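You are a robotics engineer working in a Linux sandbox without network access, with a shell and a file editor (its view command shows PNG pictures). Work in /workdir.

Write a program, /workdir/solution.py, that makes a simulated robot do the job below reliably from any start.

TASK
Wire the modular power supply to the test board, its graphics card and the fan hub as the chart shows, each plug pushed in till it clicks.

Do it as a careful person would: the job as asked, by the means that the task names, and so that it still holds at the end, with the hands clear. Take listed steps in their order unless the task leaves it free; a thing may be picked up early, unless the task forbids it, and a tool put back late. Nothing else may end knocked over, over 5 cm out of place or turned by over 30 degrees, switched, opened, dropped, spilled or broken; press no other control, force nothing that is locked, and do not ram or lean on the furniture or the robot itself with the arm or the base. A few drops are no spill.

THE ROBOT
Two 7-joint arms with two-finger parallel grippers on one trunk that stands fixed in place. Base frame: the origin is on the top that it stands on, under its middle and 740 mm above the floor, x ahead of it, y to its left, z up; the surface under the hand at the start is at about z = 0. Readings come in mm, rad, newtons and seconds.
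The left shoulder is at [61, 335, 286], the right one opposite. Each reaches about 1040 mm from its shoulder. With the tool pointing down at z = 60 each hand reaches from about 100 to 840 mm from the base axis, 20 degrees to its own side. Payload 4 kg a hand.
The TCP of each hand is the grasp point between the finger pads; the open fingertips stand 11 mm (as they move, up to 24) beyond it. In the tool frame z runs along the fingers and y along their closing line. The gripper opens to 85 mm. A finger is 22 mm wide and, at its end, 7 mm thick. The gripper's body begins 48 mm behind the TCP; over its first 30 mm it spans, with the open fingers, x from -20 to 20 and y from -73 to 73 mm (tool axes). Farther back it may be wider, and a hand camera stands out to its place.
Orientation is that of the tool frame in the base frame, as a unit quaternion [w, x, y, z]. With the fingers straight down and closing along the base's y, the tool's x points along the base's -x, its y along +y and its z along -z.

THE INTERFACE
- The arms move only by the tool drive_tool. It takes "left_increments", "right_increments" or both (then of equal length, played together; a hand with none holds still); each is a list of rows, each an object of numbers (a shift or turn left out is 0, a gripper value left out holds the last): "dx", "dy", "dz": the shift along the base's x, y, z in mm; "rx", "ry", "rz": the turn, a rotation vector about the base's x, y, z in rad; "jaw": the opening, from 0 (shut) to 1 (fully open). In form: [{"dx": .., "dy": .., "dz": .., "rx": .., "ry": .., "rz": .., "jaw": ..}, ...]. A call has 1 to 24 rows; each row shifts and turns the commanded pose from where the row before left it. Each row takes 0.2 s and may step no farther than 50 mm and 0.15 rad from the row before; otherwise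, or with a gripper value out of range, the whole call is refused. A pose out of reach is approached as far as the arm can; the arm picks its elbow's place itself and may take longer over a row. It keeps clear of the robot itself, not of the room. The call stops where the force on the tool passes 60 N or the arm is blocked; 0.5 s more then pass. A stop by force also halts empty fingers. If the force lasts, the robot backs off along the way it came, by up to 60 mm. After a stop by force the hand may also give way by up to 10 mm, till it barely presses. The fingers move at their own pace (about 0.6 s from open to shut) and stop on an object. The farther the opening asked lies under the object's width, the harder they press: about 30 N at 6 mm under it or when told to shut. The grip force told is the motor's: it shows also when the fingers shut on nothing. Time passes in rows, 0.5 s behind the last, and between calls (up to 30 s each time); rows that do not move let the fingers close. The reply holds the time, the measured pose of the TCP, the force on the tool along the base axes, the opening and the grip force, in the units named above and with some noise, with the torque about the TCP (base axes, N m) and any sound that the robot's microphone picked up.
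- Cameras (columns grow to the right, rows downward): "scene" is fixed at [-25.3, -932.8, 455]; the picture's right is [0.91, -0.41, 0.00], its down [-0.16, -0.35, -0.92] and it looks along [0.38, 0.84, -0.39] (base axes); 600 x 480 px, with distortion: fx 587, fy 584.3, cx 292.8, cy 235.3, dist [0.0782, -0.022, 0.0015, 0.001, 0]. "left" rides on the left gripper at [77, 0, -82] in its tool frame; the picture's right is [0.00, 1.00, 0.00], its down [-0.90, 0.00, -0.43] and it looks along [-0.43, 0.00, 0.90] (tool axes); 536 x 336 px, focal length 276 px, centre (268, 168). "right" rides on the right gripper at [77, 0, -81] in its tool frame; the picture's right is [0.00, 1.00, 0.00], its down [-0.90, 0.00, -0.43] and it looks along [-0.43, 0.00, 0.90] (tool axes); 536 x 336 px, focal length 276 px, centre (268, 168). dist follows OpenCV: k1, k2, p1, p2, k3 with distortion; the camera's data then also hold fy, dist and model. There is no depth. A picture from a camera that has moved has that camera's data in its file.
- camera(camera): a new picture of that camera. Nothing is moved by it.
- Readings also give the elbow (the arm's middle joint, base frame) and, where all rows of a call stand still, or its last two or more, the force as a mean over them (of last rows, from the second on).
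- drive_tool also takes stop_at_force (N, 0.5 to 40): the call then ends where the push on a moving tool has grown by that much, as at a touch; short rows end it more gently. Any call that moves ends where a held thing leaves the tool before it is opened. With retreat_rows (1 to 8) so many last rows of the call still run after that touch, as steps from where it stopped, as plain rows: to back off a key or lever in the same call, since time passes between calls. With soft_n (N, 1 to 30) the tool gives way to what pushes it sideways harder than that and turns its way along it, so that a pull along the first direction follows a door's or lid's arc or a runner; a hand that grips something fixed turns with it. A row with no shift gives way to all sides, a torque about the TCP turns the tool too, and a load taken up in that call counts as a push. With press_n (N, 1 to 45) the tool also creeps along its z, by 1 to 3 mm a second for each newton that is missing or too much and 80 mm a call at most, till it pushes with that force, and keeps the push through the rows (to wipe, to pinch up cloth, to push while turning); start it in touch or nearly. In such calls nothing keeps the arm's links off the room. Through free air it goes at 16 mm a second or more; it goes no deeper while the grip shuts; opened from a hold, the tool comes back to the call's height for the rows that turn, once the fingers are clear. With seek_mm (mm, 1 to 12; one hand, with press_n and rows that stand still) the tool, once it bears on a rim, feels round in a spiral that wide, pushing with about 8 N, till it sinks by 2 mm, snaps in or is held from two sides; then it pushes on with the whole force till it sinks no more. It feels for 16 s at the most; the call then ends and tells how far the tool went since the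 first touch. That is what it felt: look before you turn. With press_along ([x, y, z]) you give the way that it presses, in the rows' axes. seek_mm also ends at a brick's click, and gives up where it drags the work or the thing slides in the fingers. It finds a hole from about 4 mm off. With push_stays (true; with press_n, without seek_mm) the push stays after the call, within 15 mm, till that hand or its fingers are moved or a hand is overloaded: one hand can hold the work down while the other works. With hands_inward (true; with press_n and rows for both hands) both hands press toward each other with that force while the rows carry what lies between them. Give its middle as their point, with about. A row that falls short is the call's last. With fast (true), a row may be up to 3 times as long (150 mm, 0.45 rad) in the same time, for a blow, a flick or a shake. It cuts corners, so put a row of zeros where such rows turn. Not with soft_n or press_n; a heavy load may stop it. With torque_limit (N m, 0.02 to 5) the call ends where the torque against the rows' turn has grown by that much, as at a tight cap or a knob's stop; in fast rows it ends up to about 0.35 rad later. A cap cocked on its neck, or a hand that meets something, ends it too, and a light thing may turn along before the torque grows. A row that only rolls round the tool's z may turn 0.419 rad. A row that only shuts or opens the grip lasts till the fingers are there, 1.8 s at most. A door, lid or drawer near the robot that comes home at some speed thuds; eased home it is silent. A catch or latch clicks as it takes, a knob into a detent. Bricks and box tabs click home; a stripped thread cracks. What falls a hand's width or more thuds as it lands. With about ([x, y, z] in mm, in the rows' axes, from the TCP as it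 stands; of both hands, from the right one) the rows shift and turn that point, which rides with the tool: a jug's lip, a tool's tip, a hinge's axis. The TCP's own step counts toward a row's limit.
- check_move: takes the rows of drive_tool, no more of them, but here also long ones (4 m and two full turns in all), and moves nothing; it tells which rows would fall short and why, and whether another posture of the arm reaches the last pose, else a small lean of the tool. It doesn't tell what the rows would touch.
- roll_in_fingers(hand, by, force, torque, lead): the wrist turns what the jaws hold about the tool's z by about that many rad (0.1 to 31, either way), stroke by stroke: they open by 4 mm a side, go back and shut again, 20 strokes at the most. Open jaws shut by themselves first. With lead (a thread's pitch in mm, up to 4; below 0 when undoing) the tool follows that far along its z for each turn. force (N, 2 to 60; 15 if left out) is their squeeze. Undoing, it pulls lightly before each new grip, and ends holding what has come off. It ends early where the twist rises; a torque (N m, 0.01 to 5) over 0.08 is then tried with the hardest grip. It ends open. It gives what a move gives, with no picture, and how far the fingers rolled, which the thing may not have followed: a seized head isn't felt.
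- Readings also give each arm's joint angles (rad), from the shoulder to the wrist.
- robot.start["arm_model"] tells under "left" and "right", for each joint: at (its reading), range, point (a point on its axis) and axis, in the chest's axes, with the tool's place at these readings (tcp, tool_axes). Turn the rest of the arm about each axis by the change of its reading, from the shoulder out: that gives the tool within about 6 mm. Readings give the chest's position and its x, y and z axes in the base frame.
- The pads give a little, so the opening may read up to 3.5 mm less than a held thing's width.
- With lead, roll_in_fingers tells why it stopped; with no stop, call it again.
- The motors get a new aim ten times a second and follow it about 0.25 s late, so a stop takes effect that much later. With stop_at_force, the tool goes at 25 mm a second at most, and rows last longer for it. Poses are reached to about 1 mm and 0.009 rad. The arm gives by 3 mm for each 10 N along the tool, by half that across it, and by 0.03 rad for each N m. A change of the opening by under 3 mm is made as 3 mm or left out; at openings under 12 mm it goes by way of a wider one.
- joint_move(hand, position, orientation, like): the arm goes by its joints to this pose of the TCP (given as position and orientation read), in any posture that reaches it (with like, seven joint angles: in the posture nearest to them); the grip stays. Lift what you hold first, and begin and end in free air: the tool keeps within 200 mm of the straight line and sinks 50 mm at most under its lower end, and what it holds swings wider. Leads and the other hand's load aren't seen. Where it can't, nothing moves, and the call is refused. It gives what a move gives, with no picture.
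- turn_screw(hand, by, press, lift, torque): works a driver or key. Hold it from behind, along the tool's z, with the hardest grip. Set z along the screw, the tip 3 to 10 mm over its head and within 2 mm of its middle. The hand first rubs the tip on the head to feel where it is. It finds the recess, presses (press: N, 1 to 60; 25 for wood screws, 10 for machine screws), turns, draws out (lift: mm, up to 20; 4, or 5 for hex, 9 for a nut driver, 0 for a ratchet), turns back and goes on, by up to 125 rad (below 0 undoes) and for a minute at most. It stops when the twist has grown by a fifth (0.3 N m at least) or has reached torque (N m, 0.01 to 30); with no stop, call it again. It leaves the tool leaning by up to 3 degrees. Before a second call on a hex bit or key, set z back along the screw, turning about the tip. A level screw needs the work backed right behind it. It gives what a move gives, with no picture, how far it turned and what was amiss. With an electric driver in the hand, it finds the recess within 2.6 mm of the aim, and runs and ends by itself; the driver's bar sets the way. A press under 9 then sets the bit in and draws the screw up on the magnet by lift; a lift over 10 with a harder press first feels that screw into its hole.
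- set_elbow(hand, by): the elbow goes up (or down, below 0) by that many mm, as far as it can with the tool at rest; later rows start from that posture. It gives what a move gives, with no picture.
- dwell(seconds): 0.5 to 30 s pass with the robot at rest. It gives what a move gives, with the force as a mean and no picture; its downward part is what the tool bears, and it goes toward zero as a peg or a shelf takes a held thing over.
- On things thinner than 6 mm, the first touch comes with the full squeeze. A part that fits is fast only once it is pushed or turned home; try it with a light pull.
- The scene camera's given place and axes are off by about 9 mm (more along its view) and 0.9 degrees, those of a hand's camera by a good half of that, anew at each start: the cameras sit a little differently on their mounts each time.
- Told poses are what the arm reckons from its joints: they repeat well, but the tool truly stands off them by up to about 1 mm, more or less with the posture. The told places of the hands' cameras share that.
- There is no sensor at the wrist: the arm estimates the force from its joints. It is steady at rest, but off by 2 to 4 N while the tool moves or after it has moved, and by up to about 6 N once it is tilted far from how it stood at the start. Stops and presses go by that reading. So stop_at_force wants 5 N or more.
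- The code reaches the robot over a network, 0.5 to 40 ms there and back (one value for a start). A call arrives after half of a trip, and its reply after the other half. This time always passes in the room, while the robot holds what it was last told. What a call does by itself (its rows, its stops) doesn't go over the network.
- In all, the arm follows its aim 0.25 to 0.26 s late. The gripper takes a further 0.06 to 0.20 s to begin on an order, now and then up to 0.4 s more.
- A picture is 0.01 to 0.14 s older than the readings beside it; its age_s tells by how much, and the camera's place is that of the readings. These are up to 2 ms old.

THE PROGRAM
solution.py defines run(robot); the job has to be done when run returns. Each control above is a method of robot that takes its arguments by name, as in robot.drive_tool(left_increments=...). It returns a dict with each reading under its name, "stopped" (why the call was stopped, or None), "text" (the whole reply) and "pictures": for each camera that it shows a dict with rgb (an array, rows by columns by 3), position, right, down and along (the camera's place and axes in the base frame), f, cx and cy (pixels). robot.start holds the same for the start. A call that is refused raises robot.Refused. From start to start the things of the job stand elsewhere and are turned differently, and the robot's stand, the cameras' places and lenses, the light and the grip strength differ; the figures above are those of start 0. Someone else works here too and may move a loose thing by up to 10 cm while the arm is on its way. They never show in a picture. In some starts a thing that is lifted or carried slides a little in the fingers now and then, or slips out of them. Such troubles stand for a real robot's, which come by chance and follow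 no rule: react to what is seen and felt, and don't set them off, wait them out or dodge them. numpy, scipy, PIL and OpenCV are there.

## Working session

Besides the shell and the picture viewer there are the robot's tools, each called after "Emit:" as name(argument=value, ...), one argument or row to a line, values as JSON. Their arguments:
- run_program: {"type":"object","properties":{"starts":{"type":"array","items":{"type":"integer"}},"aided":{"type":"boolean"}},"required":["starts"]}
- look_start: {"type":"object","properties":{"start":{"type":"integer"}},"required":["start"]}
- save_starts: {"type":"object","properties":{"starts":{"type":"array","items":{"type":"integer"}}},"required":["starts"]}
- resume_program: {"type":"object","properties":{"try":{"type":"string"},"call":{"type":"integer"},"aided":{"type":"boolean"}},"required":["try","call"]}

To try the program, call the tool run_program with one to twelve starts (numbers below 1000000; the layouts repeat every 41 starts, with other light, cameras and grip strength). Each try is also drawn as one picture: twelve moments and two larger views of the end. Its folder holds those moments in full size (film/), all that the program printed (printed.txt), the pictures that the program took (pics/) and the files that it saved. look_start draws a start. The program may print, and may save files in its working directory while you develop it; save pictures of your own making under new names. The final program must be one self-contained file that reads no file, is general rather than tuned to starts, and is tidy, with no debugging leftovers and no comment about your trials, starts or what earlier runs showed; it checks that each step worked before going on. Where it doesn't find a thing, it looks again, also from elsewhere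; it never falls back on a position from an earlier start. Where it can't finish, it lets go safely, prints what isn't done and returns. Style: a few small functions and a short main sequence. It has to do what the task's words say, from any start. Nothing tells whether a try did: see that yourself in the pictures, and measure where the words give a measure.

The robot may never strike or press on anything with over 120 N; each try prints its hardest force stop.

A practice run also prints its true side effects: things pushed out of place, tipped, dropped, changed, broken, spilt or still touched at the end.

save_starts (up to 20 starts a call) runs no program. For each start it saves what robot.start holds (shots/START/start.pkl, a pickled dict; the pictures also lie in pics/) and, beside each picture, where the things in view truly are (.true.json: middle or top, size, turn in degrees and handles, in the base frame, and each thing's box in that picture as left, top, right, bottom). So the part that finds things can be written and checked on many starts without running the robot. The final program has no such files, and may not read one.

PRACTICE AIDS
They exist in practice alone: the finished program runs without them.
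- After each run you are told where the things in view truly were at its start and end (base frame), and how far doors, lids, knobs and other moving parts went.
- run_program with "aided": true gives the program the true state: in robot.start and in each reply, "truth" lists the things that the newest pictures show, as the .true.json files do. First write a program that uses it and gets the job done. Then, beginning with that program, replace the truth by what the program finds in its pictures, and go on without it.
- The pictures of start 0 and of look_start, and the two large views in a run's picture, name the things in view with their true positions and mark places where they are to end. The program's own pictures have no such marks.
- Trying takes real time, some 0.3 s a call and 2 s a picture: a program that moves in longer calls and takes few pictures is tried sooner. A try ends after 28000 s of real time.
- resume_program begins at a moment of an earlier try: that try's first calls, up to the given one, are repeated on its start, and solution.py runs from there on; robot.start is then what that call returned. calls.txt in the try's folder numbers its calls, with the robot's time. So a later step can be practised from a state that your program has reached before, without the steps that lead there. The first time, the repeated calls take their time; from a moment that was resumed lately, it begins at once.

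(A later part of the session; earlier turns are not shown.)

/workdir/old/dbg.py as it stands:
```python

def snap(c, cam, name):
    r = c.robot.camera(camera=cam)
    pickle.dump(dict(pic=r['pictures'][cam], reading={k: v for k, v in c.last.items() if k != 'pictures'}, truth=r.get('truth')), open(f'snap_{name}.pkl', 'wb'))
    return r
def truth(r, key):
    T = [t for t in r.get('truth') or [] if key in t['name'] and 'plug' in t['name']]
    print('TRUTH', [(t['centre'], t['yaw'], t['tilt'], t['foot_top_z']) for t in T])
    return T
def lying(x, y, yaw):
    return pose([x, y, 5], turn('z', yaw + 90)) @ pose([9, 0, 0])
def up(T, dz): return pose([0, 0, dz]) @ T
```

```bash
cd /workdir && wc -l p*.py dbg.py && cat p1_head.py p2_arm.py
```

```text
   79 p1_head.py
  206 p2_arm.py
  178 p3_vision.py
   72 p4_things.py
  107 p5_cell.py
   84 p6_plugs.py
  181 p7_plan.py
  205 p8_act.py
   76 dbg.py
 1188 total
"""Wires the modular power supply to the test board, its graphics card and the fan hub.

Lengths are in mm. A plug's frame has x along its nose, z towards its latch and its origin on the front of its body.
A socket's frame is that of the plug seated in it.
"""
import itertools
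from contextlib import suppress
from types import SimpleNamespace as Record

import cv2
import numpy as np
from numpy.linalg import inv, norm
from scipy.optimize import least_squares
from scipy.spatial.transform import Rotation as Rot

random = np.random.default_rng(0)


class Trouble(Exception):
    """A step did not work out."""


# ---------------------------------------------------------------- geometry

def turn(axes, *degrees):
    angles = np.stack(np.broadcast_arrays(*degrees), -1)
    return Rot.from_euler(axes, angles.reshape(-1, len(axes)), degrees=True).as_matrix().reshape(*angles.shape[:-1], 3, 3)


def pose(place=(0, 0, 0), axes=np.eye(3)):
    place, axes = np.asarray(place, float), np.asarray(axes)
    T = np.zeros(np.broadcast_shapes(place.shape[:-1], axes.shape[:-2]) + (4, 4))
    T[..., :3, :3], T[..., :3, 3], T[..., 3, 3] = axes, place, 1
    return T


def apply(T, points):
    """Points (n, 3) carried by one pose or by a stack of poses."""
    points = np.asarray(points, float)
    return points @ np.swapaxes(T[..., :3, :3], -1, -2) + (T[..., :3, 3] if points.ndim == 1 else T[..., None, :3, 3])


def unit(v):
    return v / (norm(v, axis=-1, keepdims=True) + 1e-9)


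def raised(T, by):
    return pose([0, 0, by]) @ T


def change(A, B):
    """Shift and rotation vector from pose A to pose B."""
    return B[:3, 3] - A[:3, 3], Rot.from_matrix(B[:3, :3] @ A[:3, :3].T).as_rotvec()


def between(*poses):
    """Poses in short steps from the first pose (left out) through the others."""
    path = []
    for A, B in zip(poses, poses[1:]):
        move, spin = change(A, B)
        n = int(max(1, np.ceil(norm(move) / 130), np.ceil(norm(spin) / 0.6)))
        path += [pose(A[:3, 3] + move * k / n, Rot.from_rotvec(spin * k / n).as_matrix() @ A[:3, :3]) for k in range(1, n + 1)]
    return path


def box_gap(points, low, high):
    """Signed distance from points to a box."""
    out = np.maximum(low - points, points - high)
    return norm(np.maximum(out, 0), axis=-1) + np.minimum(out.max(-1), 0)



def angle(A, B):
    """The angles between the axes of poses, in rad."""
    return np.arccos(np.clip(((A[..., :3, :3] * B[..., :3, :3]).sum((-1, -2)) - 1) / 2, -1, 1))


def ahead(by):
    return pose([by, 0, 0])


# ---------------------------------------------------------------- arms

LIMITS = np.array([[-3.05, 3.05], [-2.19, 2.19], [-3.05, 3.05], [0.04, 2.53], [-3.05, 3.05], [-2.04, 2.04], [-3.05, 3.05]])
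UPPER, FORE, HAND = 421.0, 314.5, 309.5
HAND_BALLS = np.array([[0, 0, -70, 25], [0, 48, -66, 20], [0, -48, -66, 20], [0, 32, -34, 17], [0, -32, -34, 17], [0, 0, -110, 40],
                       [0, 0, -160, 46], [0, 0, -230, 46], [0, 0, -310, 55], [83, 0, -94, 20], [55, 25, -160, 22], [55, -25, -160, 22]], float)
RADII = np.r_[55, 55, 60, 70, 50, 45, HAND_BALLS[:, 3]]
BLOCKED = 100


def tip(width):
    """How far the fingertips stand beyond the TCP at an opening."""
    return 11.1 + 0.93 * (np.sqrt(57.15 ** 2 - (width / 2 - 4.8) ** 2) - 43)


def crowding(gaps, wanted):
    """A cost for gaps that are smaller than wanted, and a far higher one for overlaps."""
    return 6 * np.clip(1 - gaps / wanted, 0, 1) ** 2 + BLOCKED * (gaps < 0) * (1 - gaps / 20)


class Arm:
    def __init__(self, cell, name):
        self.cell, self.name = cell, name
        self.side = 1 if name == 'left' else -1
        self.shoulder = np.array([60., 330 * self.side, 286])
        self.signs = np.array([-self.side, 1, self.side, 1, self.side, 1, self.side])
        self.lens, self.tint, self.rest = inv(self.tool) @ told(cell.last['pictures'][name]), np.zeros(2), self.joints
        self.grip = None

    def read(self, what):
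        return np.array(self.cell.last[f'{self.name}_{what}'], float)

    @property
    def tool(self):
        return pose(self.read('position'), Rot.from_quat(np.roll(self.read('orientation'), -1)).as_matrix())

    @property
    def joints(self):
        return self.read('joint angles')

    @property
    def width(self):
        return float(self.read('width'))

    @property
    def fingers(self):
        return [(0, side * (self.width / 2 + 4), tip(self.width) - z) for side in (-1, 1) for z in (8, 30)]

    @property
    def plug(self):
        return self.tool @ inv(self.grip.pose)

    @property
    def other(self):
        return self.cell.right if self.side > 0 else self.cell.left

    def forward(self, q):
        """Tool poses and the middles of the balls that stand for the arm, at joint angles (n, 7)."""
        q = np.atleast_2d(q) * self.signs
        upper = Rot.from_euler('ZYZ', q[:, :3]).as_matrix()
        fore = upper @ Rot.from_euler('Y', q[:, 3:4]).as_matrix()
        hand = fore @ Rot.from_euler('ZYZ', q[:, 4:]).as_matrix() * [-1, -1, 1]
        elbow = self.shoulder + UPPER * upper[:, :, 2]
        T = pose(elbow + FORE * fore[:, :, 2] + HAND * hand[:, :, 2], hand)
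        links = [self.shoulder + k * UPPER * upper[:, :, 2] for k in (0.3, 0.55, 0.8, 1)] + [elbow + k * FORE * fore[:, :, 2] for k in (0.3, 0.65)]
        return T, np.concatenate([np.stack(links, 1), apply(T, HAND_BALLS[:, :3])], 1)

    def postures(self, T):
        """Joint angles that put the tool at T, for many places of the elbow; stretched out where T is too far."""
        wrist = apply(T, [0, 0, -HAND])
        way, reach = unit(wrist - self.shoulder), np.clip(norm(wrist - self.shoulder), 150, UPPER + FORE - 0.01)
        near = (UPPER ** 2 - FORE ** 2 + reach ** 2) / (2 * reach)
        up, swing = unit([0, 0, 1.] - way * way[2]), np.radians(np.arange(-80, 81, 8))[:, None]
        elbow = near * way + np.sqrt(max(UPPER ** 2 - near ** 2, 1)) * (np.cos(swing) * up + np.sin(swing) * np.cross(way, up))
        upper, fore = unit(elbow), unit(reach * way - elbow)
        hinge = unit(np.cross(upper, fore))
        first = Rot.from_matrix(np.stack([np.cross(hinge, upper), hinge, upper], -1)).as_euler('ZYZ')
        last = Rot.from_matrix(np.stack([np.cross(hinge, fore), hinge, fore], 1) @ T[:3, :3] * [-1, -1, 1]).as_euler('ZYZ')
        bend = np.arccos(np.clip((upper * fore).sum(1), -1, 1))
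        both = lambda angles: (angles, angles * [1, -1, 1] + [np.pi, 0, np.pi])
        q = np.vstack([np.c_[a, bend, b] for a in both(first) for b in both(last)]) * self.signs
        return (q + np.pi) % (2 * np.pi) - np.pi

    def room(self, points, others=None):
        """The distance from points to the things around and to the other arm (at joint angles `others`)."""
        (tool,), (balls,) = self.other.forward(self.other.joints if others is None else others)
        gaps = norm(points[..., None, :] - np.r_[balls, apply(tool, self.other.fingers)], axis=-1) - np.r_[RADII, [12] * 4]
        return np.minimum(self.cell.clearance(points), gaps.min(-1))

    def cost(self, q, others=None):
        """How badly postures near the joints' limits and whatever the arm could touch."""
        balls = self.forward(q)[1]
        room = np.minimum(q - LIMITS[:, 0], LIMITS[:, 1] - q)
        cost = crowding(room - 0.06, 0.25).sum(1) + BLOCKED * (q[:, 3] < 0.3) + (707 - balls[:, 3, 2]) / 400
        gaps = self.room(balls, others)
        gaps[:, 5:] = np.minimum(gaps[:, 5:], box_gap(balls[:, 5:], self.shoulder - [20, 20, 286], self.shoulder + 20) - 45)
        return cost + crowding(gaps - RADII, np.where(RADII > 44, 60, 20)).sum(1)

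    def roughly(self, poses):
        """A quick stand-in for the cost of many tool poses that leaves the arm's postures out."""
        balls = apply(poses, HAND_BALLS[:, :3])
        way = balls[:, 8] - self.shoulder
        return (crowding(230 - np.abs(norm(way, axis=1) - 490), 60) + crowding(self.cell.clearance(balls) - HAND_BALLS[:, 3], 20).sum(1)
                + 4 * np.clip(-(unit(unit(way) - [0, 0, 1.5]) * poses[:, :3, 2]).sum(1), 0, 1))

    def plan(self, path, start=None, others=(None,)):
        """The cheapest chain of postures along tool poses, running on from the joint angles `start` if given.

        `others` tells where the other arm stands at each pose; its last entry holds for the remaining ones."""
        last, total, trail = (self.joints if start is None else start)[None], np.zeros(1), []
        for k, T in enumerate(path):
            q = self.postures(T)
            jump = np.abs(q[:, None] - last[None])
            through = total + 0.3 * (jump ** 2).sum(2) + (0 if start is None and not trail else BLOCKED * (jump.max(2) > 1.3))
            trail.append((q, through.argmin(1)))
            cost = self.cost(q, others[min(k, len(others) - 1)])
            total, last = through.min(1) + np.where(cost < BLOCKED, cost / np.sqrt(len(path)), cost), q
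        k, chain = total.argmin(), []
        for q, back in reversed(trail):
            chain.insert(0, q[k])
            k = back[k]
        return total.min(), chain

    def move_joints(self, T, q):
        try:
            reply = self.cell.call('joint_move', hand=self.name, position=T[:3, 3].tolist(), like=q.tolist(),
                                   orientation=np.roll(Rot.from_matrix(T[:3, :3]).as_quat(), 1).tolist())
        except Trouble:
            for step in [*self.forward(np.linspace(self.joints, q, 4)[1:3])[0], T]:
                if (reply := self.shift(step, stop_at_force=18))['stopped']:
                    break
        if reply['stopped'] or norm(change(self.tool, T)[0]) > 20:
            raise Trouble(f'the {self.name} arm did not get there: {reply["stopped"]}')

    def follow(self, *goals, then=()):
        """Moves the tool along straight lines through the goals, in postures from which the poses `then` can follow."""
        path = between(self.tool, *goals)
        cost, chain = self.plan(path + list(then), self.joints)
        if cost >= BLOCKED:
            raise Trouble(f'no free way for the {self.name} arm')
        for T, q in zip(path, chain):
            self.move_joints(T, q)

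    def reach(self, goal, q):
        """Brings the empty hand to a goal and posture by any free way."""
        def costs(postures):
            tips = self.room(apply(self.forward(postures)[0], self.fingers)).min(1)
            return self.cost(postures) + 20 * np.clip(1 - tips / 110, 0, 2) ** 2 + BLOCKED * (tips < 16)
        way, share = np.linspace(self.joints, q, 4), np.linspace(0, 1, 14)[1:, None, None]
        ends = costs(way[[0, 3]]).max()
        for tries, doubt in enumerate((0.1, 0.4, 0.3, 0.15, 0.8, 0.5, 0.3, 0.2, 1.2, 0.8, 0.5, 0.3, 0.2, 0.1)):
            ways = way + random.normal(size=(50, 4, 7)) * np.linspace(0, doubt, 50)[:, None, None] * [[0], [1], [1], [0]]
            legs = np.diff(ways, axis=1)
            along = costs((ways[:, None, :-1] + legs[:, None] * share).reshape(-1, 7)).reshape(len(ways), -1)
            best = np.argmin(along.mean(1) + along.max(1) / 4 + 2 * norm(legs, axis=2).sum(1))
            way = ways[best]
            if along[best].max() < ends + 4 + 3 * tries:
                break
        else:
            raise Trouble(f'no free way for the {self.name} arm')
        straight = np.abs(way - np.linspace(way[0], q, 4)).max() < 0.1
        for a, b in itertools.pairwise(way[[0, 3]] if straight else way):
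            for step in np.linspace(a, b, int(np.abs(b - a).max() / 0.7) + 2)[1:]:
                self.move_joints(goal if np.allclose(step, q) else self.forward(step)[0][0], step)

    def retire(self):
        if np.abs(self.joints - self.rest).max() > 0.25:
            self.reach(self.forward(self.rest)[0][0], self.rest)

    def drive(self, rows, **options):
        return self.cell.call('drive_tool', **{self.name + '_increments': rows}, **options)

    def shift(self, goal, step=25., **options):
        """A short straight move."""
        move, spin = change(self.tool, goal)
        n = int(np.clip(np.ceil(max(norm(move) / step, norm(spin) / 0.1)), 1, 24))
        return self.drive([dict(zip(('dx', 'dy', 'dz', 'rx', 'ry', 'rz'), (np.r_[move, spin] / n).tolist()))] * n, **options)

    def jaws(self, width):
        self.drive([{'jaw': float(np.clip(width / 85, 0, 1))}])
        return self.width

    def see(self):
        picture = self.cell.robot.camera(camera=self.name)['pictures'][self.name]
        return View(picture, self.tool @ self.lens, self.tint, self.cell.known())

    def look(self, target, distance, way, unlike=()):
        """Takes a picture of a point from about that distance and direction, and from elsewhere than the views `unlike`."""
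        n, way = 1500, unit(np.array(way, float))
        ways = unit(way + random.normal(size=(n, 3)) * np.linspace(0, 0.7, n)[:, None])
        eyes = target + ways * distance * random.uniform(1, 1.4, (n, 1))
        right = unit(np.cross(random.normal(size=(n, 3)), ways))
        poses = pose(eyes, np.stack([right, np.cross(right, ways), -ways], -1) @ turn('x', -6)) @ inv(self.lens)
        costs = 10 * norm(ways - way, axis=1) + 10 * norm(eyes - target, axis=1) / distance + norm(poses - self.tool, axis=1)[:, :2].sum(1)
        costs += BLOCKED * (self.room(apply(poses, self.fingers)).min(1) < 45) + 30 * self.cell.hidden(target, eyes, self.other)
        for view in unlike:
            costs += 20 * np.clip(1 - norm(ways - unit(view.camera[:3, 3] - target), axis=1) / 0.7, 0, 1)
        options = [(costs[k], poses[k], *self.plan([poses[k]])) for k in np.argsort(costs + self.roughly(poses))[:50]]
        for cost, T, effort, (q,) in sorted(options, key=lambda option: option[0] + option[2])[:4]:
            if cost + effort < BLOCKED:
                with suppress(Trouble):
                    self.reach(T, q)
                    return self.see()
        raise Trouble(f'the {self.name} hand cannot look there')
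```

```bash
cd /workdir && cat p3_vision.py p4_things.py
```

```text
# ---------------------------------------------------------------- seeing

# Log ratios red/green and blue/green and log brightness, each against the mat: means, then spreads.
COLOURS = {'black': ([0.3, -0.1, -1.1], [0.13, 0.08, 0.35]), 'blue': ([-0.08, 0.43, -0.8], [0.16, 0.12, 0.4]),
           'white': ([0.3, -0.16, 0.15], [0.09, 0.06, 0.3]), 'red': ([1.35, -0.1, -1.1], [0.3, 0.13, 0.45]),
           'yellow': ([0.55, -0.8, -0.2], [0.15, 0.25, 0.45]), 'green': ([-0.05, -0.5, -0.4], [0.15, 0.13, 0.35]),
           'mat': ([0, 0, -0.2], [0.05, 0.04, 0.4]), 'wire': None, 'any': ([0, 0, 0], [9, 9, 9])}


def box(colour, x, y, z):
    return Record(colour=colour, low=np.array([min(x), min(y), min(z)], float), high=np.array([max(x), max(y), max(z)], float))


def ray_hits(origin, ways, part):
    """How many times its own length each ray goes till it enters a box; infinite where it misses."""
    ways = 1 / (ways + np.float32(1e-9))
    a, b = (part.low - origin).astype('f') * ways, (part.high - origin).astype('f') * ways
    near, far = np.minimum(a, b), np.maximum(a, b)
    near, far = np.maximum(np.maximum(near[..., 0], near[..., 1]), near[..., 2]), np.minimum(np.minimum(far[..., 0], far[..., 1]), far[..., 2])
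    return np.where((near < far) & (near > 0), near, np.inf)


class Shape:
    """A thing made of boxes, sampled along the rims of its faces and all over them."""

    def __init__(self, parts, step):
        self.parts, self.colours = parts, sorted({part.colour for part in parts})
        rows = []
        for part, (k, i, j), side in itertools.product(parts, ((0, 1, 2), (1, 2, 0), (2, 0, 1)), (0, 1)):
            size, e = part.high - part.low, np.eye(3)
            corner, normal = part.low + side * size * e[k], (2 * side - 1) * e[k]
            spread = lambda axis, gap: (np.arange(n := int(np.ceil(size[axis] / gap))) + 0.5)[:, None] / n * size * e[axis]
            tail = lambda along, area: [*along, *normal, area, self.colours.index(part.colour)]
            for a, b in ((i, j), (j, i)):
                line = spread(a, step)
                rows += [[*(corner + p + end * size * e[b]), *tail(size * e[a] / len(line), 0)] for p in line for end in (0, 1)]
            if part.colour != 'any':
                grid = (spread(i, 1.3 * step)[:, None] + spread(j, 1.3 * step)).reshape(-1, 3)
                rows += [[*(corner + p), *tail([0, 0, 0], size[i] * size[j] / len(grid))] for p in grid]
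        rows = np.array(rows, 'f')
        rows = rows[np.all([box_gap(rows[:, :3] + 0.1 * rows[:, 6:9], part.low, part.high) > -0.01 for part in parts], 0)]
        self.points, self.along, self.normals, self.areas, self.layers = rows[:, :3], rows[:, 3:6], rows[:, 6:9], rows[:, 9], rows[:, 10]
        self.middle = self.points.mean(0)

    def facing(self, eyes):
        """How squarely each sample is seen from each eye; zero where it is turned away or hidden."""
        ways = (self.points - eyes[:, None]).astype('f')
        clear = np.all([ray_hits(eyes[:, None], ways, part) > 0.999 for part in self.parts], 0)
        return np.maximum(-(unit(ways) * self.normals).sum(-1), 0) * clear


class View:
    """A picture, ready for shapes to be held against it. `known` lists the poses and boxes of what else is in it."""

    def __init__(self, picture, camera, tint, known=()):
        self.camera, self.focus, self.centre, self.picture, self.maps = camera, picture['f'], (picture['cx'], picture['cy']), picture, (None,)
        image = cv2.GaussianBlur(picture['rgb'].astype('f'), (0, 0), 0.7)
        self.tones = tones(image) - np.r_[tint, 0].astype('f')
        mat = norm(self.tones[..., :2], axis=-1) < 0.1
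        self.tones[..., 2] -= np.median(self.tones[..., 2][mat]) if mat.mean() > 0.04 else np.percentile(self.tones[..., 2], 75)
        dx, dy = cv2.Scharr(image, -1, 1, 0) / 32, cv2.Scharr(image, -1, 0, 1) / 32
        edges = np.dstack([(dy * dy - dx * dx).mean(2), -2 * (dx * dy).mean(2)])
        self.edges = edges / (cv2.dilate(norm(edges, axis=2), np.ones((5, 5))) + (1 + 0.015 * image.mean(2)) ** 2)[..., None]
        v, u = np.mgrid[0.5:mat.shape[0]:2, 0.5:mat.shape[1]:2]
        rays = np.dstack([(u - self.centre[0]) / self.focus, (v - self.centre[1]) / self.focus, np.ones_like(u)]) @ camera[:3, :3].T
        depth, behind = np.full(u.shape, 1e4, 'f'), np.full(u.shape, -1, np.int8)
        for T, parts in known:
            eye, ways = apply(inv(T), camera[:3, 3]), (rays @ T[:3, :3]).astype('f')
            for part in parts:
                hits = ray_hits(eye, ways, part)
                behind[hits < depth] = list(COLOURS).index(part.colour)
                depth = np.minimum(depth, hits)
        self.depth, self.behind = (grid.repeat(2, 0).repeat(2, 1) for grid in (depth, behind))

    def evidence(self, colour):
        """From -1 to 1, how much each pixel speaks for a new thing of that colour. A known thing that may look so explains it away."""
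        if colour == 'wire':
            return -self.evidence('mat') * (self.behind < 0)
        mean, spread = np.array(COLOURS[colour], 'f')
        likeness = np.tanh(2 - (self.tones - mean) ** 2 @ spread ** -2 / 3)
        explained = np.isin(self.behind, [list(COLOURS).index(name) for name in (colour, 'any')])
        return np.where(explained, np.minimum(likeness, 0), likeness)

    def glance(self, colour, points, blur):
        """The evidence for a colour around points, and which of them are in sight."""
        x, y, z = apply(inv(self.camera), points).T
        u, v = (np.round(k / np.maximum(z, 1) * self.focus + centre).astype(int) for k, centre in zip((x, y), self.centre))
        inside = (u >= 0) & (u < self.depth.shape[1]) & (v >= 0) & (v < self.depth.shape[0]) & (z > 1)
        seen = self.layers([colour], round(blur * self.focus / np.median(z[inside]) if inside.any() else 0, 1))[v * inside, u * inside]
        return seen[:, 2], inside & (z < seen[:, 3] + 3)

    def layers(self, colours, blur):
        """Blurred maps of edges, colour and depth, one under the other for the colours."""
        if self.maps[0] != (colours, blur):
            soft = lambda image: cv2.GaussianBlur(image, (0, 0), blur) if blur else image
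            edges = soft(self.edges) * np.float32(np.hypot(1, blur))
            self.maps = (colours, blur), np.vstack([np.dstack([edges, soft(self.evidence(colour)), self.depth]) for colour in colours])
        return self.maps[1]

    def score(self, shape, poses, blur):
        """How well the shape matches at groups of near poses (groups, n, 4, 4): by edges, by colour, and the most these could be."""
        local = (inv(self.camera) @ poses).astype('f')
        facing = shape.facing(inv(local[:, 0])[:, :3, 3])
        used = facing.any(0) | (np.arange(len(shape.areas)) == 0)
        facing, areas, layers = facing[:, None, used], shape.areas[used], shape.layers[used]
        x, y, z = np.moveaxis(local[..., :3, :3] @ shape.points[used].T + local[..., :3, 3:], 2, 0)
        tx, ty, tz = np.moveaxis(local[..., :3, :3] @ shape.along[used].T, 2, 0)
        far = np.median(z)
        z = np.maximum(z, 1)
        x, y = x / z, y / z
        tx, ty = tx - x * tz, ty - y * tz
        u, v = x * self.focus + self.centre[0], y * self.focus + self.centre[1]
        height, width = self.depth.shape
        pixels = round(2 * blur * self.focus / max(far, 60)) / 2
        maps = self.layers(shape.colours, pixels)
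        seen = cv2.remap(maps, u.reshape(-1, len(areas)), (v + layers * height).reshape(-1, len(areas)), cv2.INTER_LINEAR).reshape(*u.shape, 4)
        shown = (u > 0) & (u < width - 1) & (v > 0) & (v < height - 1) & (z < seen[..., 3] + 3)
        length = np.sqrt(tx * tx + ty * ty) + np.float32(1e-6)
        rims, faces = shown * np.minimum(5 * facing, 1), shown * facing * areas
        return np.stack([(rims * (seen[..., 0] * (tx * tx - ty * ty) + seen[..., 1] * 2 * tx * ty) / length).sum(-1), (faces * seen[..., 2]).sum(-1),
                         (rims * length).sum(-1), faces.sum(-1)])


def told(picture):
    return pose(picture['position'], np.stack([picture[k] for k in ('right', 'down', 'along')], 1))


def tones(image):
    red, green, blue = np.moveaxis(np.log(image + np.float32(6)), -1, 0)
    return np.dstack([red - green, blue - green, green])


def mat_tint(rgb):
    """The commonest colour in a picture of the mat."""
    ratios = tones(cv2.blur(rgb.astype('f'), (5, 5)))[..., :2].reshape(-1, 2)[::7]
    ratios = ratios[ratios[:, 1] - ratios[:, 0] > np.median(ratios[:, 1] - ratios[:, 0])]
    return np.median(ratios, 0)


def nudge(steps, pivot):
    """Poses that shift by steps[..., :3] and turn by steps[..., 3:] degrees about a pivot."""
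    axes = Rot.from_rotvec(steps[..., 3:].reshape(-1, 3), degrees=True).as_matrix().reshape(*steps.shape[:-1], 3, 3)
    return pose(steps[..., :3] + pivot - axes @ pivot, axes)


def fit(shape, views, seeds, spread, blurs, penalty=lambda poses: 0, most=16, keep=1):
    """Climbs from seed poses to those where the shape matches best, by ever smaller random steps, one round for each blur."""
    seeds, spread = np.reshape(seeds, (-1, 4, 4)), np.array(spread, float)
    worth = lambda poses, blur: np.tensordot([1, COLOUR_WEIGHT, 0, 0], sum(view.score(shape, poses, blur) for view in views), 1) - penalty(poses)
    counts = np.geomspace(min(len(seeds), most), min(keep, len(seeds)), len(blurs)).round().astype(int)
    for blur, count in zip(blurs, counts):
        if count < len(seeds):
            seeds = seeds[np.argsort(-worth(seeds[:, None], blur)[:, 0])[:count]]
        steps = random.normal(size=(count, int(np.clip(400 / count, 12, 60)), 6)) * spread * (blur + 0.15)
        steps = np.concatenate([0 * steps[:, :1], steps, -steps], 1)
        ranks = np.argsort(np.argsort(-worth(seeds[:, None] @ nudge(steps, shape.middle), blur)))
        weights = 0.6 ** (ranks * 25 / steps.shape[1])
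        seeds = seeds @ nudge((weights[..., None] * steps).sum(1) / weights.sum(1)[:, None], shape.middle)
    worths = worth(seeds[:, None], 0)[:, 0]
    return seeds[np.argsort(-worths)], np.sort(worths)[::-1]


COLOUR_WEIGHT = 0.15


def fading(first, rounds):
    return np.geomspace(first + 0.1, 0.1, rounds) - 0.1


def straying(expected, spread):
    """A penalty on poses for lying off an expected one, whose doubt is `spread` (mm and degrees along its axes)."""
    def penalty(poses):
        off = inv(expected) @ poses
        spin = Rot.from_matrix(off[..., :3, :3].reshape(-1, 3, 3)).as_rotvec(degrees=True).reshape(*off.shape[:-2], 3)
        return ((np.concatenate([off[..., :3, 3], spin], -1) / spread) ** 2).sum(-1)
    return penalty


# ---------------------------------------------------------------- the things of the job

WIDTH = {'black': 52.4, 'blue': 22.6, 'white': 18.8, 'red': 14.6}
LEAD = {'black': 335, 'blue': 335, 'white': 430, 'red': 430}
WIRE = {'black': 12, 'blue': 6, 'white': 8, 'red': 7}
NOSE = {'black': 3.9, 'blue': 2.2, 'white': 3.9, 'red': 3.9}


def span(half):
    return -half, half


def pads(width):
    return [box('any', span(11), side * (width / 2 + np.array(layer)), (tip(width) - 37.2, tip(width)))
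            for side in (-1, 1) for layer in ((0.15, 1.6), (1.6, 6.75))]


def hand_parts(width):
    links = [box('any', span(x), (side * width / 2, side * (width / 2 + y)), (-60, tip(width) - z))
             for side in (-1, 1) for x, y, z in ((8, 15, 8), (14, 24, 37))]
    return pads(width) + links + [box('any', span(14), span(73), (-80, -32)), box('any', span(40), span(45), (-300, -75))]


def plug_parts(colour):
    half = WIDTH[colour] / 2
    return [box(colour, (-13, 0), span(half), span(5)), box(colour, (0, 9.5), span(half - 1.4), span(NOSE[colour])),
            box(colour, (-14, 6), span(3), (5, 9)), box('wire', (-34, -13), span(2), span(2))]


def socket_parts(colour):
    half, high = WIDTH[colour] / 2 + 0.5, NOSE[colour] + 1.8
    return [box(colour, (0, 13), span(half), span(high)), box('any', (-0.05, 0), span(half - 1.5), span(high - 1.5)),
            box('yellow', (1.5, 4.1), span(3.1), (high, high + 1.4))]


def carried(T, parts):
    """Boxes moved by a pose that turns by right angles only."""
    return [box(part.colour, *apply(T, [part.low, part.high]).T) for part in parts]


def upright(x, y, z, lug):
    return pose([x, y, z], turn('ZY', lug, 90))


# Each fixture with its place on the bench, as seen from the power supply; its largest parts come first.
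FIXTURES = {
    'power supply': Record(
        place=pose([0, 0, 0]),
        sockets={'black': pose([-83.3, 35.3, 30]), 'blue': pose([-83.3, -40.8, 30]), 'white': pose([-83.3, 35.3, 63.8]), 'red': pose([-83.3, -40.8, 63.8])},
        parts=[box('black', span(70), span(74.5), (0, 85))]),
    'test board': Record(
        place=pose([-151, 215.5, 0]),
        sockets={'black': upright(36, -76.3, 32.5, -90), 'white': upright(101, 44.5, 32.5, 0), 'red': upright(-59.5, -60.6, 116.5, 180)},
        parts=[box('white', span(127.5), span(101.6), (0, 8)), box('black', span(114), span(88), (8, 19.5)), box('black', (-70, -53), (-80.5, 60), (26, 103.4)),
               box('any', (-34, 98), (-45.4, -41.6), (19.5, 51.5)), box('black', (-5, 65), (-28, 42), (19.5, 58.6)), box('any', (-53, -51), (-80.5, 95), (19.5, 104.6)),
               box('any', (-72, -52), (95, 96.5), (19.5, 105)), box('any', (-20, 60), (68, 96), (19.5, 50)), box('white', (85, 100), (72, 92), (19.5, 46))]),
    'fan hub': Record(
        place=pose([-241, 0, 0]),
        sockets={'blue': upright(6, 0, 26, 0)},
        parts=[box('black', span(21.2), span(35.2), (0, 12)), box('green', span(19), span(33), (12, 13)), box('white', span(11.5), span(57.5), (0, 2))]
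        + [box('white', (-15.3, -10.9), (y - 5, y + 5), (13, 18.6)) for y in (-24, -8, 8, 24)]),
}
BENCH = [part for fixture in FIXTURES.values() for part in carried(fixture.place, fixture.parts[:3])]
for fixture in FIXTURES.values():
    fixture.parts += [part for colour, T in fixture.sockets.items() for part in carried(T, socket_parts(colour))]
WALLS = [box('any', (230, 400), span(2000), (0, 2000)), box('any', span(2000), (730, 900), (0, 2000))]
CHART, CHART_LEAN = [box('any', (0, 100), span(235), (0, 305))], pose(axes=turn('y', 29))
CHART_FOOT = [box('white', (0, 14), span(210), (0, 0.5)), box('mat', (-14, 0), span(210), (0, 0.4))]
UNSEEN = [box('any', (120, 800), span(800), (0, 125)), box('any', (400, 800), (-150, 800), (0, 270)), box('any', (590, 800), span(800), (0, 2000)),
          box('any', span(800), (480, 800), (0, 2000))]
```

```bash
cd /workdir && cat p5_cell.py p6_plugs.py
```

```text
# ---------------------------------------------------------------- the work cell

UP = (0, 0, 1)


class Cell:
    """The robot and what it knows of the things around it."""

    def __init__(self, robot):
        self.robot, self.last, self.things = robot, robot.start, {'unseen': (pose(), UNSEEN)}
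        self.sounds = []
        self.left, self.right = self.arms = Arm(self, 'left'), Arm(self, 'right')

    def call(self, what, **arguments):
        try:
            self.last = getattr(self.robot, what)(**arguments)
        except self.robot.Refused as reason:
            raise Trouble(f'a move was refused: {reason}')
        self.sounds.append(str(self.last.get('heard', '')))
        return self.last

    def heard(self, sound):
        return any(sound in sounds for sounds in self.sounds)

    def known(self, arms=None):
        hands = [(arm.tool, hand_parts(arm.width)) for arm in arms or self.arms]
        return [thing for name, thing in self.things.items() if name != 'unseen'] + hands

    def clearance(self, points, table=True):
        """The distance from points to the table, the things on it and the robot's mast."""
        x, y, z = np.moveaxis(points, -1, 0)
        mast = np.stack([40 - 0.35 * (np.clip(z, 100, 700) - 100), 0 * y, np.minimum(z, 700)], -1)
        gaps = np.minimum(z if table else np.inf, norm(points - mast, axis=-1) - 45)
        for T, parts in self.things.values():
            gaps = np.minimum(gaps, parts_gap(points @ inv(T)[:3, :3].T + inv(T)[:3, 3], parts))
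        return gaps

    def hidden(self, point, eyes, arm):
        """From which eyes a known thing or the arm's hand covers the point."""
        ways = (eyes - point).astype('f')
        return np.any([ray_hits(apply(inv(T), point), ways @ T[:3, :3], part) < 1 for T, parts in self.known([arm]) for part in parts], 0)

    def take_turn(self, point):
        """The arm on the side of a point, with the other one out of its way."""
        arm = self.left if point[1] > 0 else self.right
        arm.other.retire()
        return arm

    def socket(self, fixture, colour):
        return self.things[fixture][0] @ FIXTURES[fixture].sockets[colour]


def parts_gap(points, parts):
    low, high = np.array([(part.low, part.high) for part in parts], 'f').transpose(1, 2, 0)
    out = [np.maximum(low[k] - points[..., k, None].astype('f'), points[..., k, None].astype('f') - high[k]) for k in range(3)]
    return (np.sqrt(sum(np.maximum(k, 0) ** 2 for k in out)) + np.minimum(np.maximum(np.maximum(out[0], out[1]), out[2]), 0)).min(-1)


def quality(shape, views, T):
    """The shares of a shape's edges and colours that the views bear out."""
    edges, colours, rims, faces = sum(view.score(shape, T[None, None], 0) for view in views).ravel()
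    return edges / (rims + 20), colours / (faces + 20)


def calibrate(arm, targets):
    """Takes pictures from above, and finds from them the colour of the mat and, by the fingers, how the camera truly sits."""
    shots = [(arm.look(np.array(target), 400, UP), arm.tool) for target in targets]
    arm.tint = np.median([mat_tint(view.picture['rgb']) for view, _ in shots], 0)
    seeds = nudge(random.normal(size=(400, 6)) * [4, 4, 6, 0, 0, 0], np.zeros(3))
    fingers, _ = fit(Shape(pads(arm.width), 2), [View(view.picture, arm.lens, arm.tint) for view, _ in shots], seeds,
                     [1, 1, 1, 0.2, 0.2, 0.2], fading(1.5, 24), straying(pose(), [6, 6, 6, 0.4, 0.4, 0.4]))
    arm.lens = inv(fingers[0]) @ arm.lens
    return [View(view.picture, tool @ arm.lens, arm.tint, [(tool, hand_parts(85))]) for view, tool in shots]


def survey(cell):
    """Finds the fixtures and the chart from above, and gives each arm a place to wait at."""
    views = [view for arm in cell.arms for view in calibrate(arm, [(300, 130 * arm.side, 0), (380, 220 * arm.side, 0), (300, 330 * arm.side, 0)])]
    shape, grid = Shape(BENCH, 20), np.mgrid[280:700:25, -400:150:25, 0:1].reshape(3, -1).T
    bench = fit(shape, views, pose(grid), [1, 1, 0, 0, 0, 0.3], fading(12, 12), most=4)[0][0]
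    print('bench', six(bench), np.round(quality(shape, views, bench), 2))  # dbg
    if quality(shape, views, bench)[1] < 0.2:
        raise Trouble('the power supply and the test board were not found')
    seeds = bench @ nudge(random.uniform(-1, 1, (1500, 6)) * [60, 70, 0, 0, 0, 12] + [0, 305, 0, 0, 0, 0], np.zeros(3))
    chart = fit(Shape(CHART_FOOT, 8), views, seeds, [1, 3, 0, 0, 0, 0.4], fading(6, 12), most=6)[0][0]
    cell.things = {name: (bench @ fixture.place, fixture.parts) for name, fixture in FIXTURES.items()}
    cell.things.update(chart=(chart @ CHART_LEAN, CHART), walls=(bench, WALLS))
    for arm in cell.arms:
        waits = [arm.plan([pose([260, y * arm.side, 340], turn('ZY', 0, 180))]) for y in (300, 350, 400)]
        arm.rest = min(waits, key=lambda wait: wait[0])[1][0]
        arm.retire()


def measure_fixture(cell, name, socket):
    """Looks at a fixture from close by a socket and corrects its pose."""
    arm, (T, parts) = cell.take_turn(socket[:3, 3]), cell.things[name]
    shape, way = Shape(parts, 2 if name == 'fan hub' else 5), unit(UP - 1.3 * socket[:3, 0])
    views = [arm.look(socket[:3, 3], 170, way + [0, side, 0]) for side in (-0.35, 0.35)]
    for view in views:
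        view.behind[:] = -1
        view.depth[view.depth > 135] = 1e4
    seeds = T @ nudge(random.normal(size=(100, 6)) * [4, 4, 0, 0, 0, 0.5], np.zeros(3))
    found = fit(shape, views, seeds, [1, 1, 0, 0, 0, 0.3], fading(2, 14), straying(T, [4, 4, 1, 1, 1, 0.4]), most=4)[0][0]
    print(' fixture', name, six(found), six(inv(T) @ found), np.round(quality(shape, views, found), 2))  # dbg
    cell.things[name] = found, parts


# ---------------------------------------------------------------- finding plugs

PLUGS = {colour: Shape(plug_parts(colour), 2 if colour != 'black' else 2.5) for colour in WIDTH}
CORNERS = {colour: [p for part in plug_parts(colour) for p in itertools.product(*zip(part.low, part.high))] for colour in WIDTH}
HEART = np.array([-3., 0, 1])


def spots(cell, colour, views, low, high, step):
    """The points between two corners at which the views agree best on a lump of a plug's colour."""
    points = np.mgrid[tuple(slice(a, b, step) for a, b in zip(low, high))].reshape(3, -1).T.astype(float)
    evidence, seen = np.array([view.glance(colour, points, 4.5) for view in views]).transpose(1, 0, 2)
    votes = ((evidence + 1) * seen).sum(0) / np.maximum(seen.sum(0), 2) - 0.004 * points[:, 2]
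    best = np.argsort(-votes)[:3000]
    best = best[(votes[best] > 0.6) & (cell.clearance(points[best]) > 1)]
    found = []
    while len(best) and len(found) < 6:
        near = norm(points[best] - points[best[0]], axis=1) < 14 + WIDTH[colour] / 2
        top = best[near & (votes[best] > votes[best[0]] - 0.2)]
        found.append(points[top].mean(0))
        best = best[~near]
    return found


def fit_plug(colour, views, spot):
    """The pose of the plug at a spot, however it lies, and by how much that beats the plug turned over or round."""
    shape, n = PLUGS[colour], 1500
    axes = np.concatenate([Rot.random(n // 2, random).as_matrix(), turn('ZYX', *(random.normal(size=(3, n // 2)) * [[500], [10], [20]]))])
    seeds = pose(spot + random.normal(size=(n, 3)) * 2, axes) @ pose(-HEART)
    sunk = lambda poses: 4 * np.minimum(apply(poses, CORNERS[colour])[..., 2].min(-1) + 0.5, 0) ** 2
    spread = [1, 1, 1, 4, 4, 2 + 30 / WIDTH[colour]]
    best = fit(shape, views, seeds, spread, fading(2.2, 10), sunk, most=40, keep=4)[0][0]
    flips = [nudge(np.array([0, 0, 0, roll, 0, 0.]), np.zeros(3)) @ pose([-3.5 * (end > 0), 0, 0], turn('z', end)) for roll in (0, 90, 180, 270) for end in (0, 180)]
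    poses, worths = fit(shape, views, best @ flips, spread, fading(1.2, 14), sunk, keep=8)
    rivals = [worth for T, worth in zip(poses, worths) if norm(change(T, poses[0])[1]) > 0.6]
    return poses[0], 1 - max(rivals, default=0) / max(worths[0], 1)


def plugs_near(arm, colour, spot, most):
    """Looks closely at a spot and at the plugs around it. Returns their poses and the views."""
    views, aims, found = [], [], []
    for _ in range(3):
        aims.append(spot)
        views.append(arm.look(spot, 165, (-0.3, 0.3 * arm.side, 1)))
        views.append(arm.look(spot, 165, UP, views[-1:]))
        points = spots(arm.cell, colour, views, np.maximum(aims[0] - [90, 90, 40], [-1e3, -1e3, 4]), aims[0] + [90, 90, 30], 3)[:most + 1]
        spot = next((point for point in points[:most] if norm(aims - point, axis=1).min() > 35), None)
        if spot is None:
            break
    for point in points:
        P, lead = fit_plug(colour, views, point)
        edges, colours = quality(PLUGS[colour], views, P)
        note('plug', colour, P, round(lead, 2), round(edges, 2), round(colours, 2))  # dbg
        if edges > 0.15 and colours > 0.5 and all(norm(change(P, other)[0]) > 12 for other in found):
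            found.append(P)
            if len(found) == most:
                break
    return found, views


def find_plugs(cell, job):
    """Searches for the lead's loose plugs, where it is expected first and then over the whole table."""
    job.views = []
    for middle in (job.near, job.near + random.normal(size=3) * [60, 60, 0], (300, -330, 0), (300, 330, 0), (330, 0, 0)):
        arm = cell.take_turn(middle)
        job.views = job.views[-4:] + [arm.look(np.array(middle), 370, (0, 0.3 * side, 1)) for side in (arm.side, -arm.side)]
        for spot in spots(cell, job.colour, job.views, (90, -650, 6), (640, 650, 130), 5)[:2]:
            note('spot', job.colour, pose(spot))  # dbg
            with suppress(Trouble):
                found, views = plugs_near(cell.take_turn(spot), job.colour, spot, 2 if job.anchor is None else 1)
                if found:
                    return found, views
    raise Trouble(f'no loose {job.colour} plug was found')


def refit(colour, views, P, doubt):
    """The pose of a plug that is expected at P, give or take `doubt`."""
    shape, doubt = PLUGS[colour], np.array(doubt, float)
    seeds = P @ nudge(random.normal(size=(300, 6)) * doubt * np.linspace(0, 1.5, 300)[:, None], HEART)
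    found = fit(shape, views, seeds, np.minimum(doubt, [1, 1, 1, 4, 4, 3]), fading(1.2, 14), straying(P, doubt), most=8)[0][0]
    edges, colours = quality(shape, views, found)
    note('refit', colour, found, six(inv(P) @ found), round(edges, 2), round(colours, 2))  # dbg
    return found, edges > 0.12 and colours > 0
```

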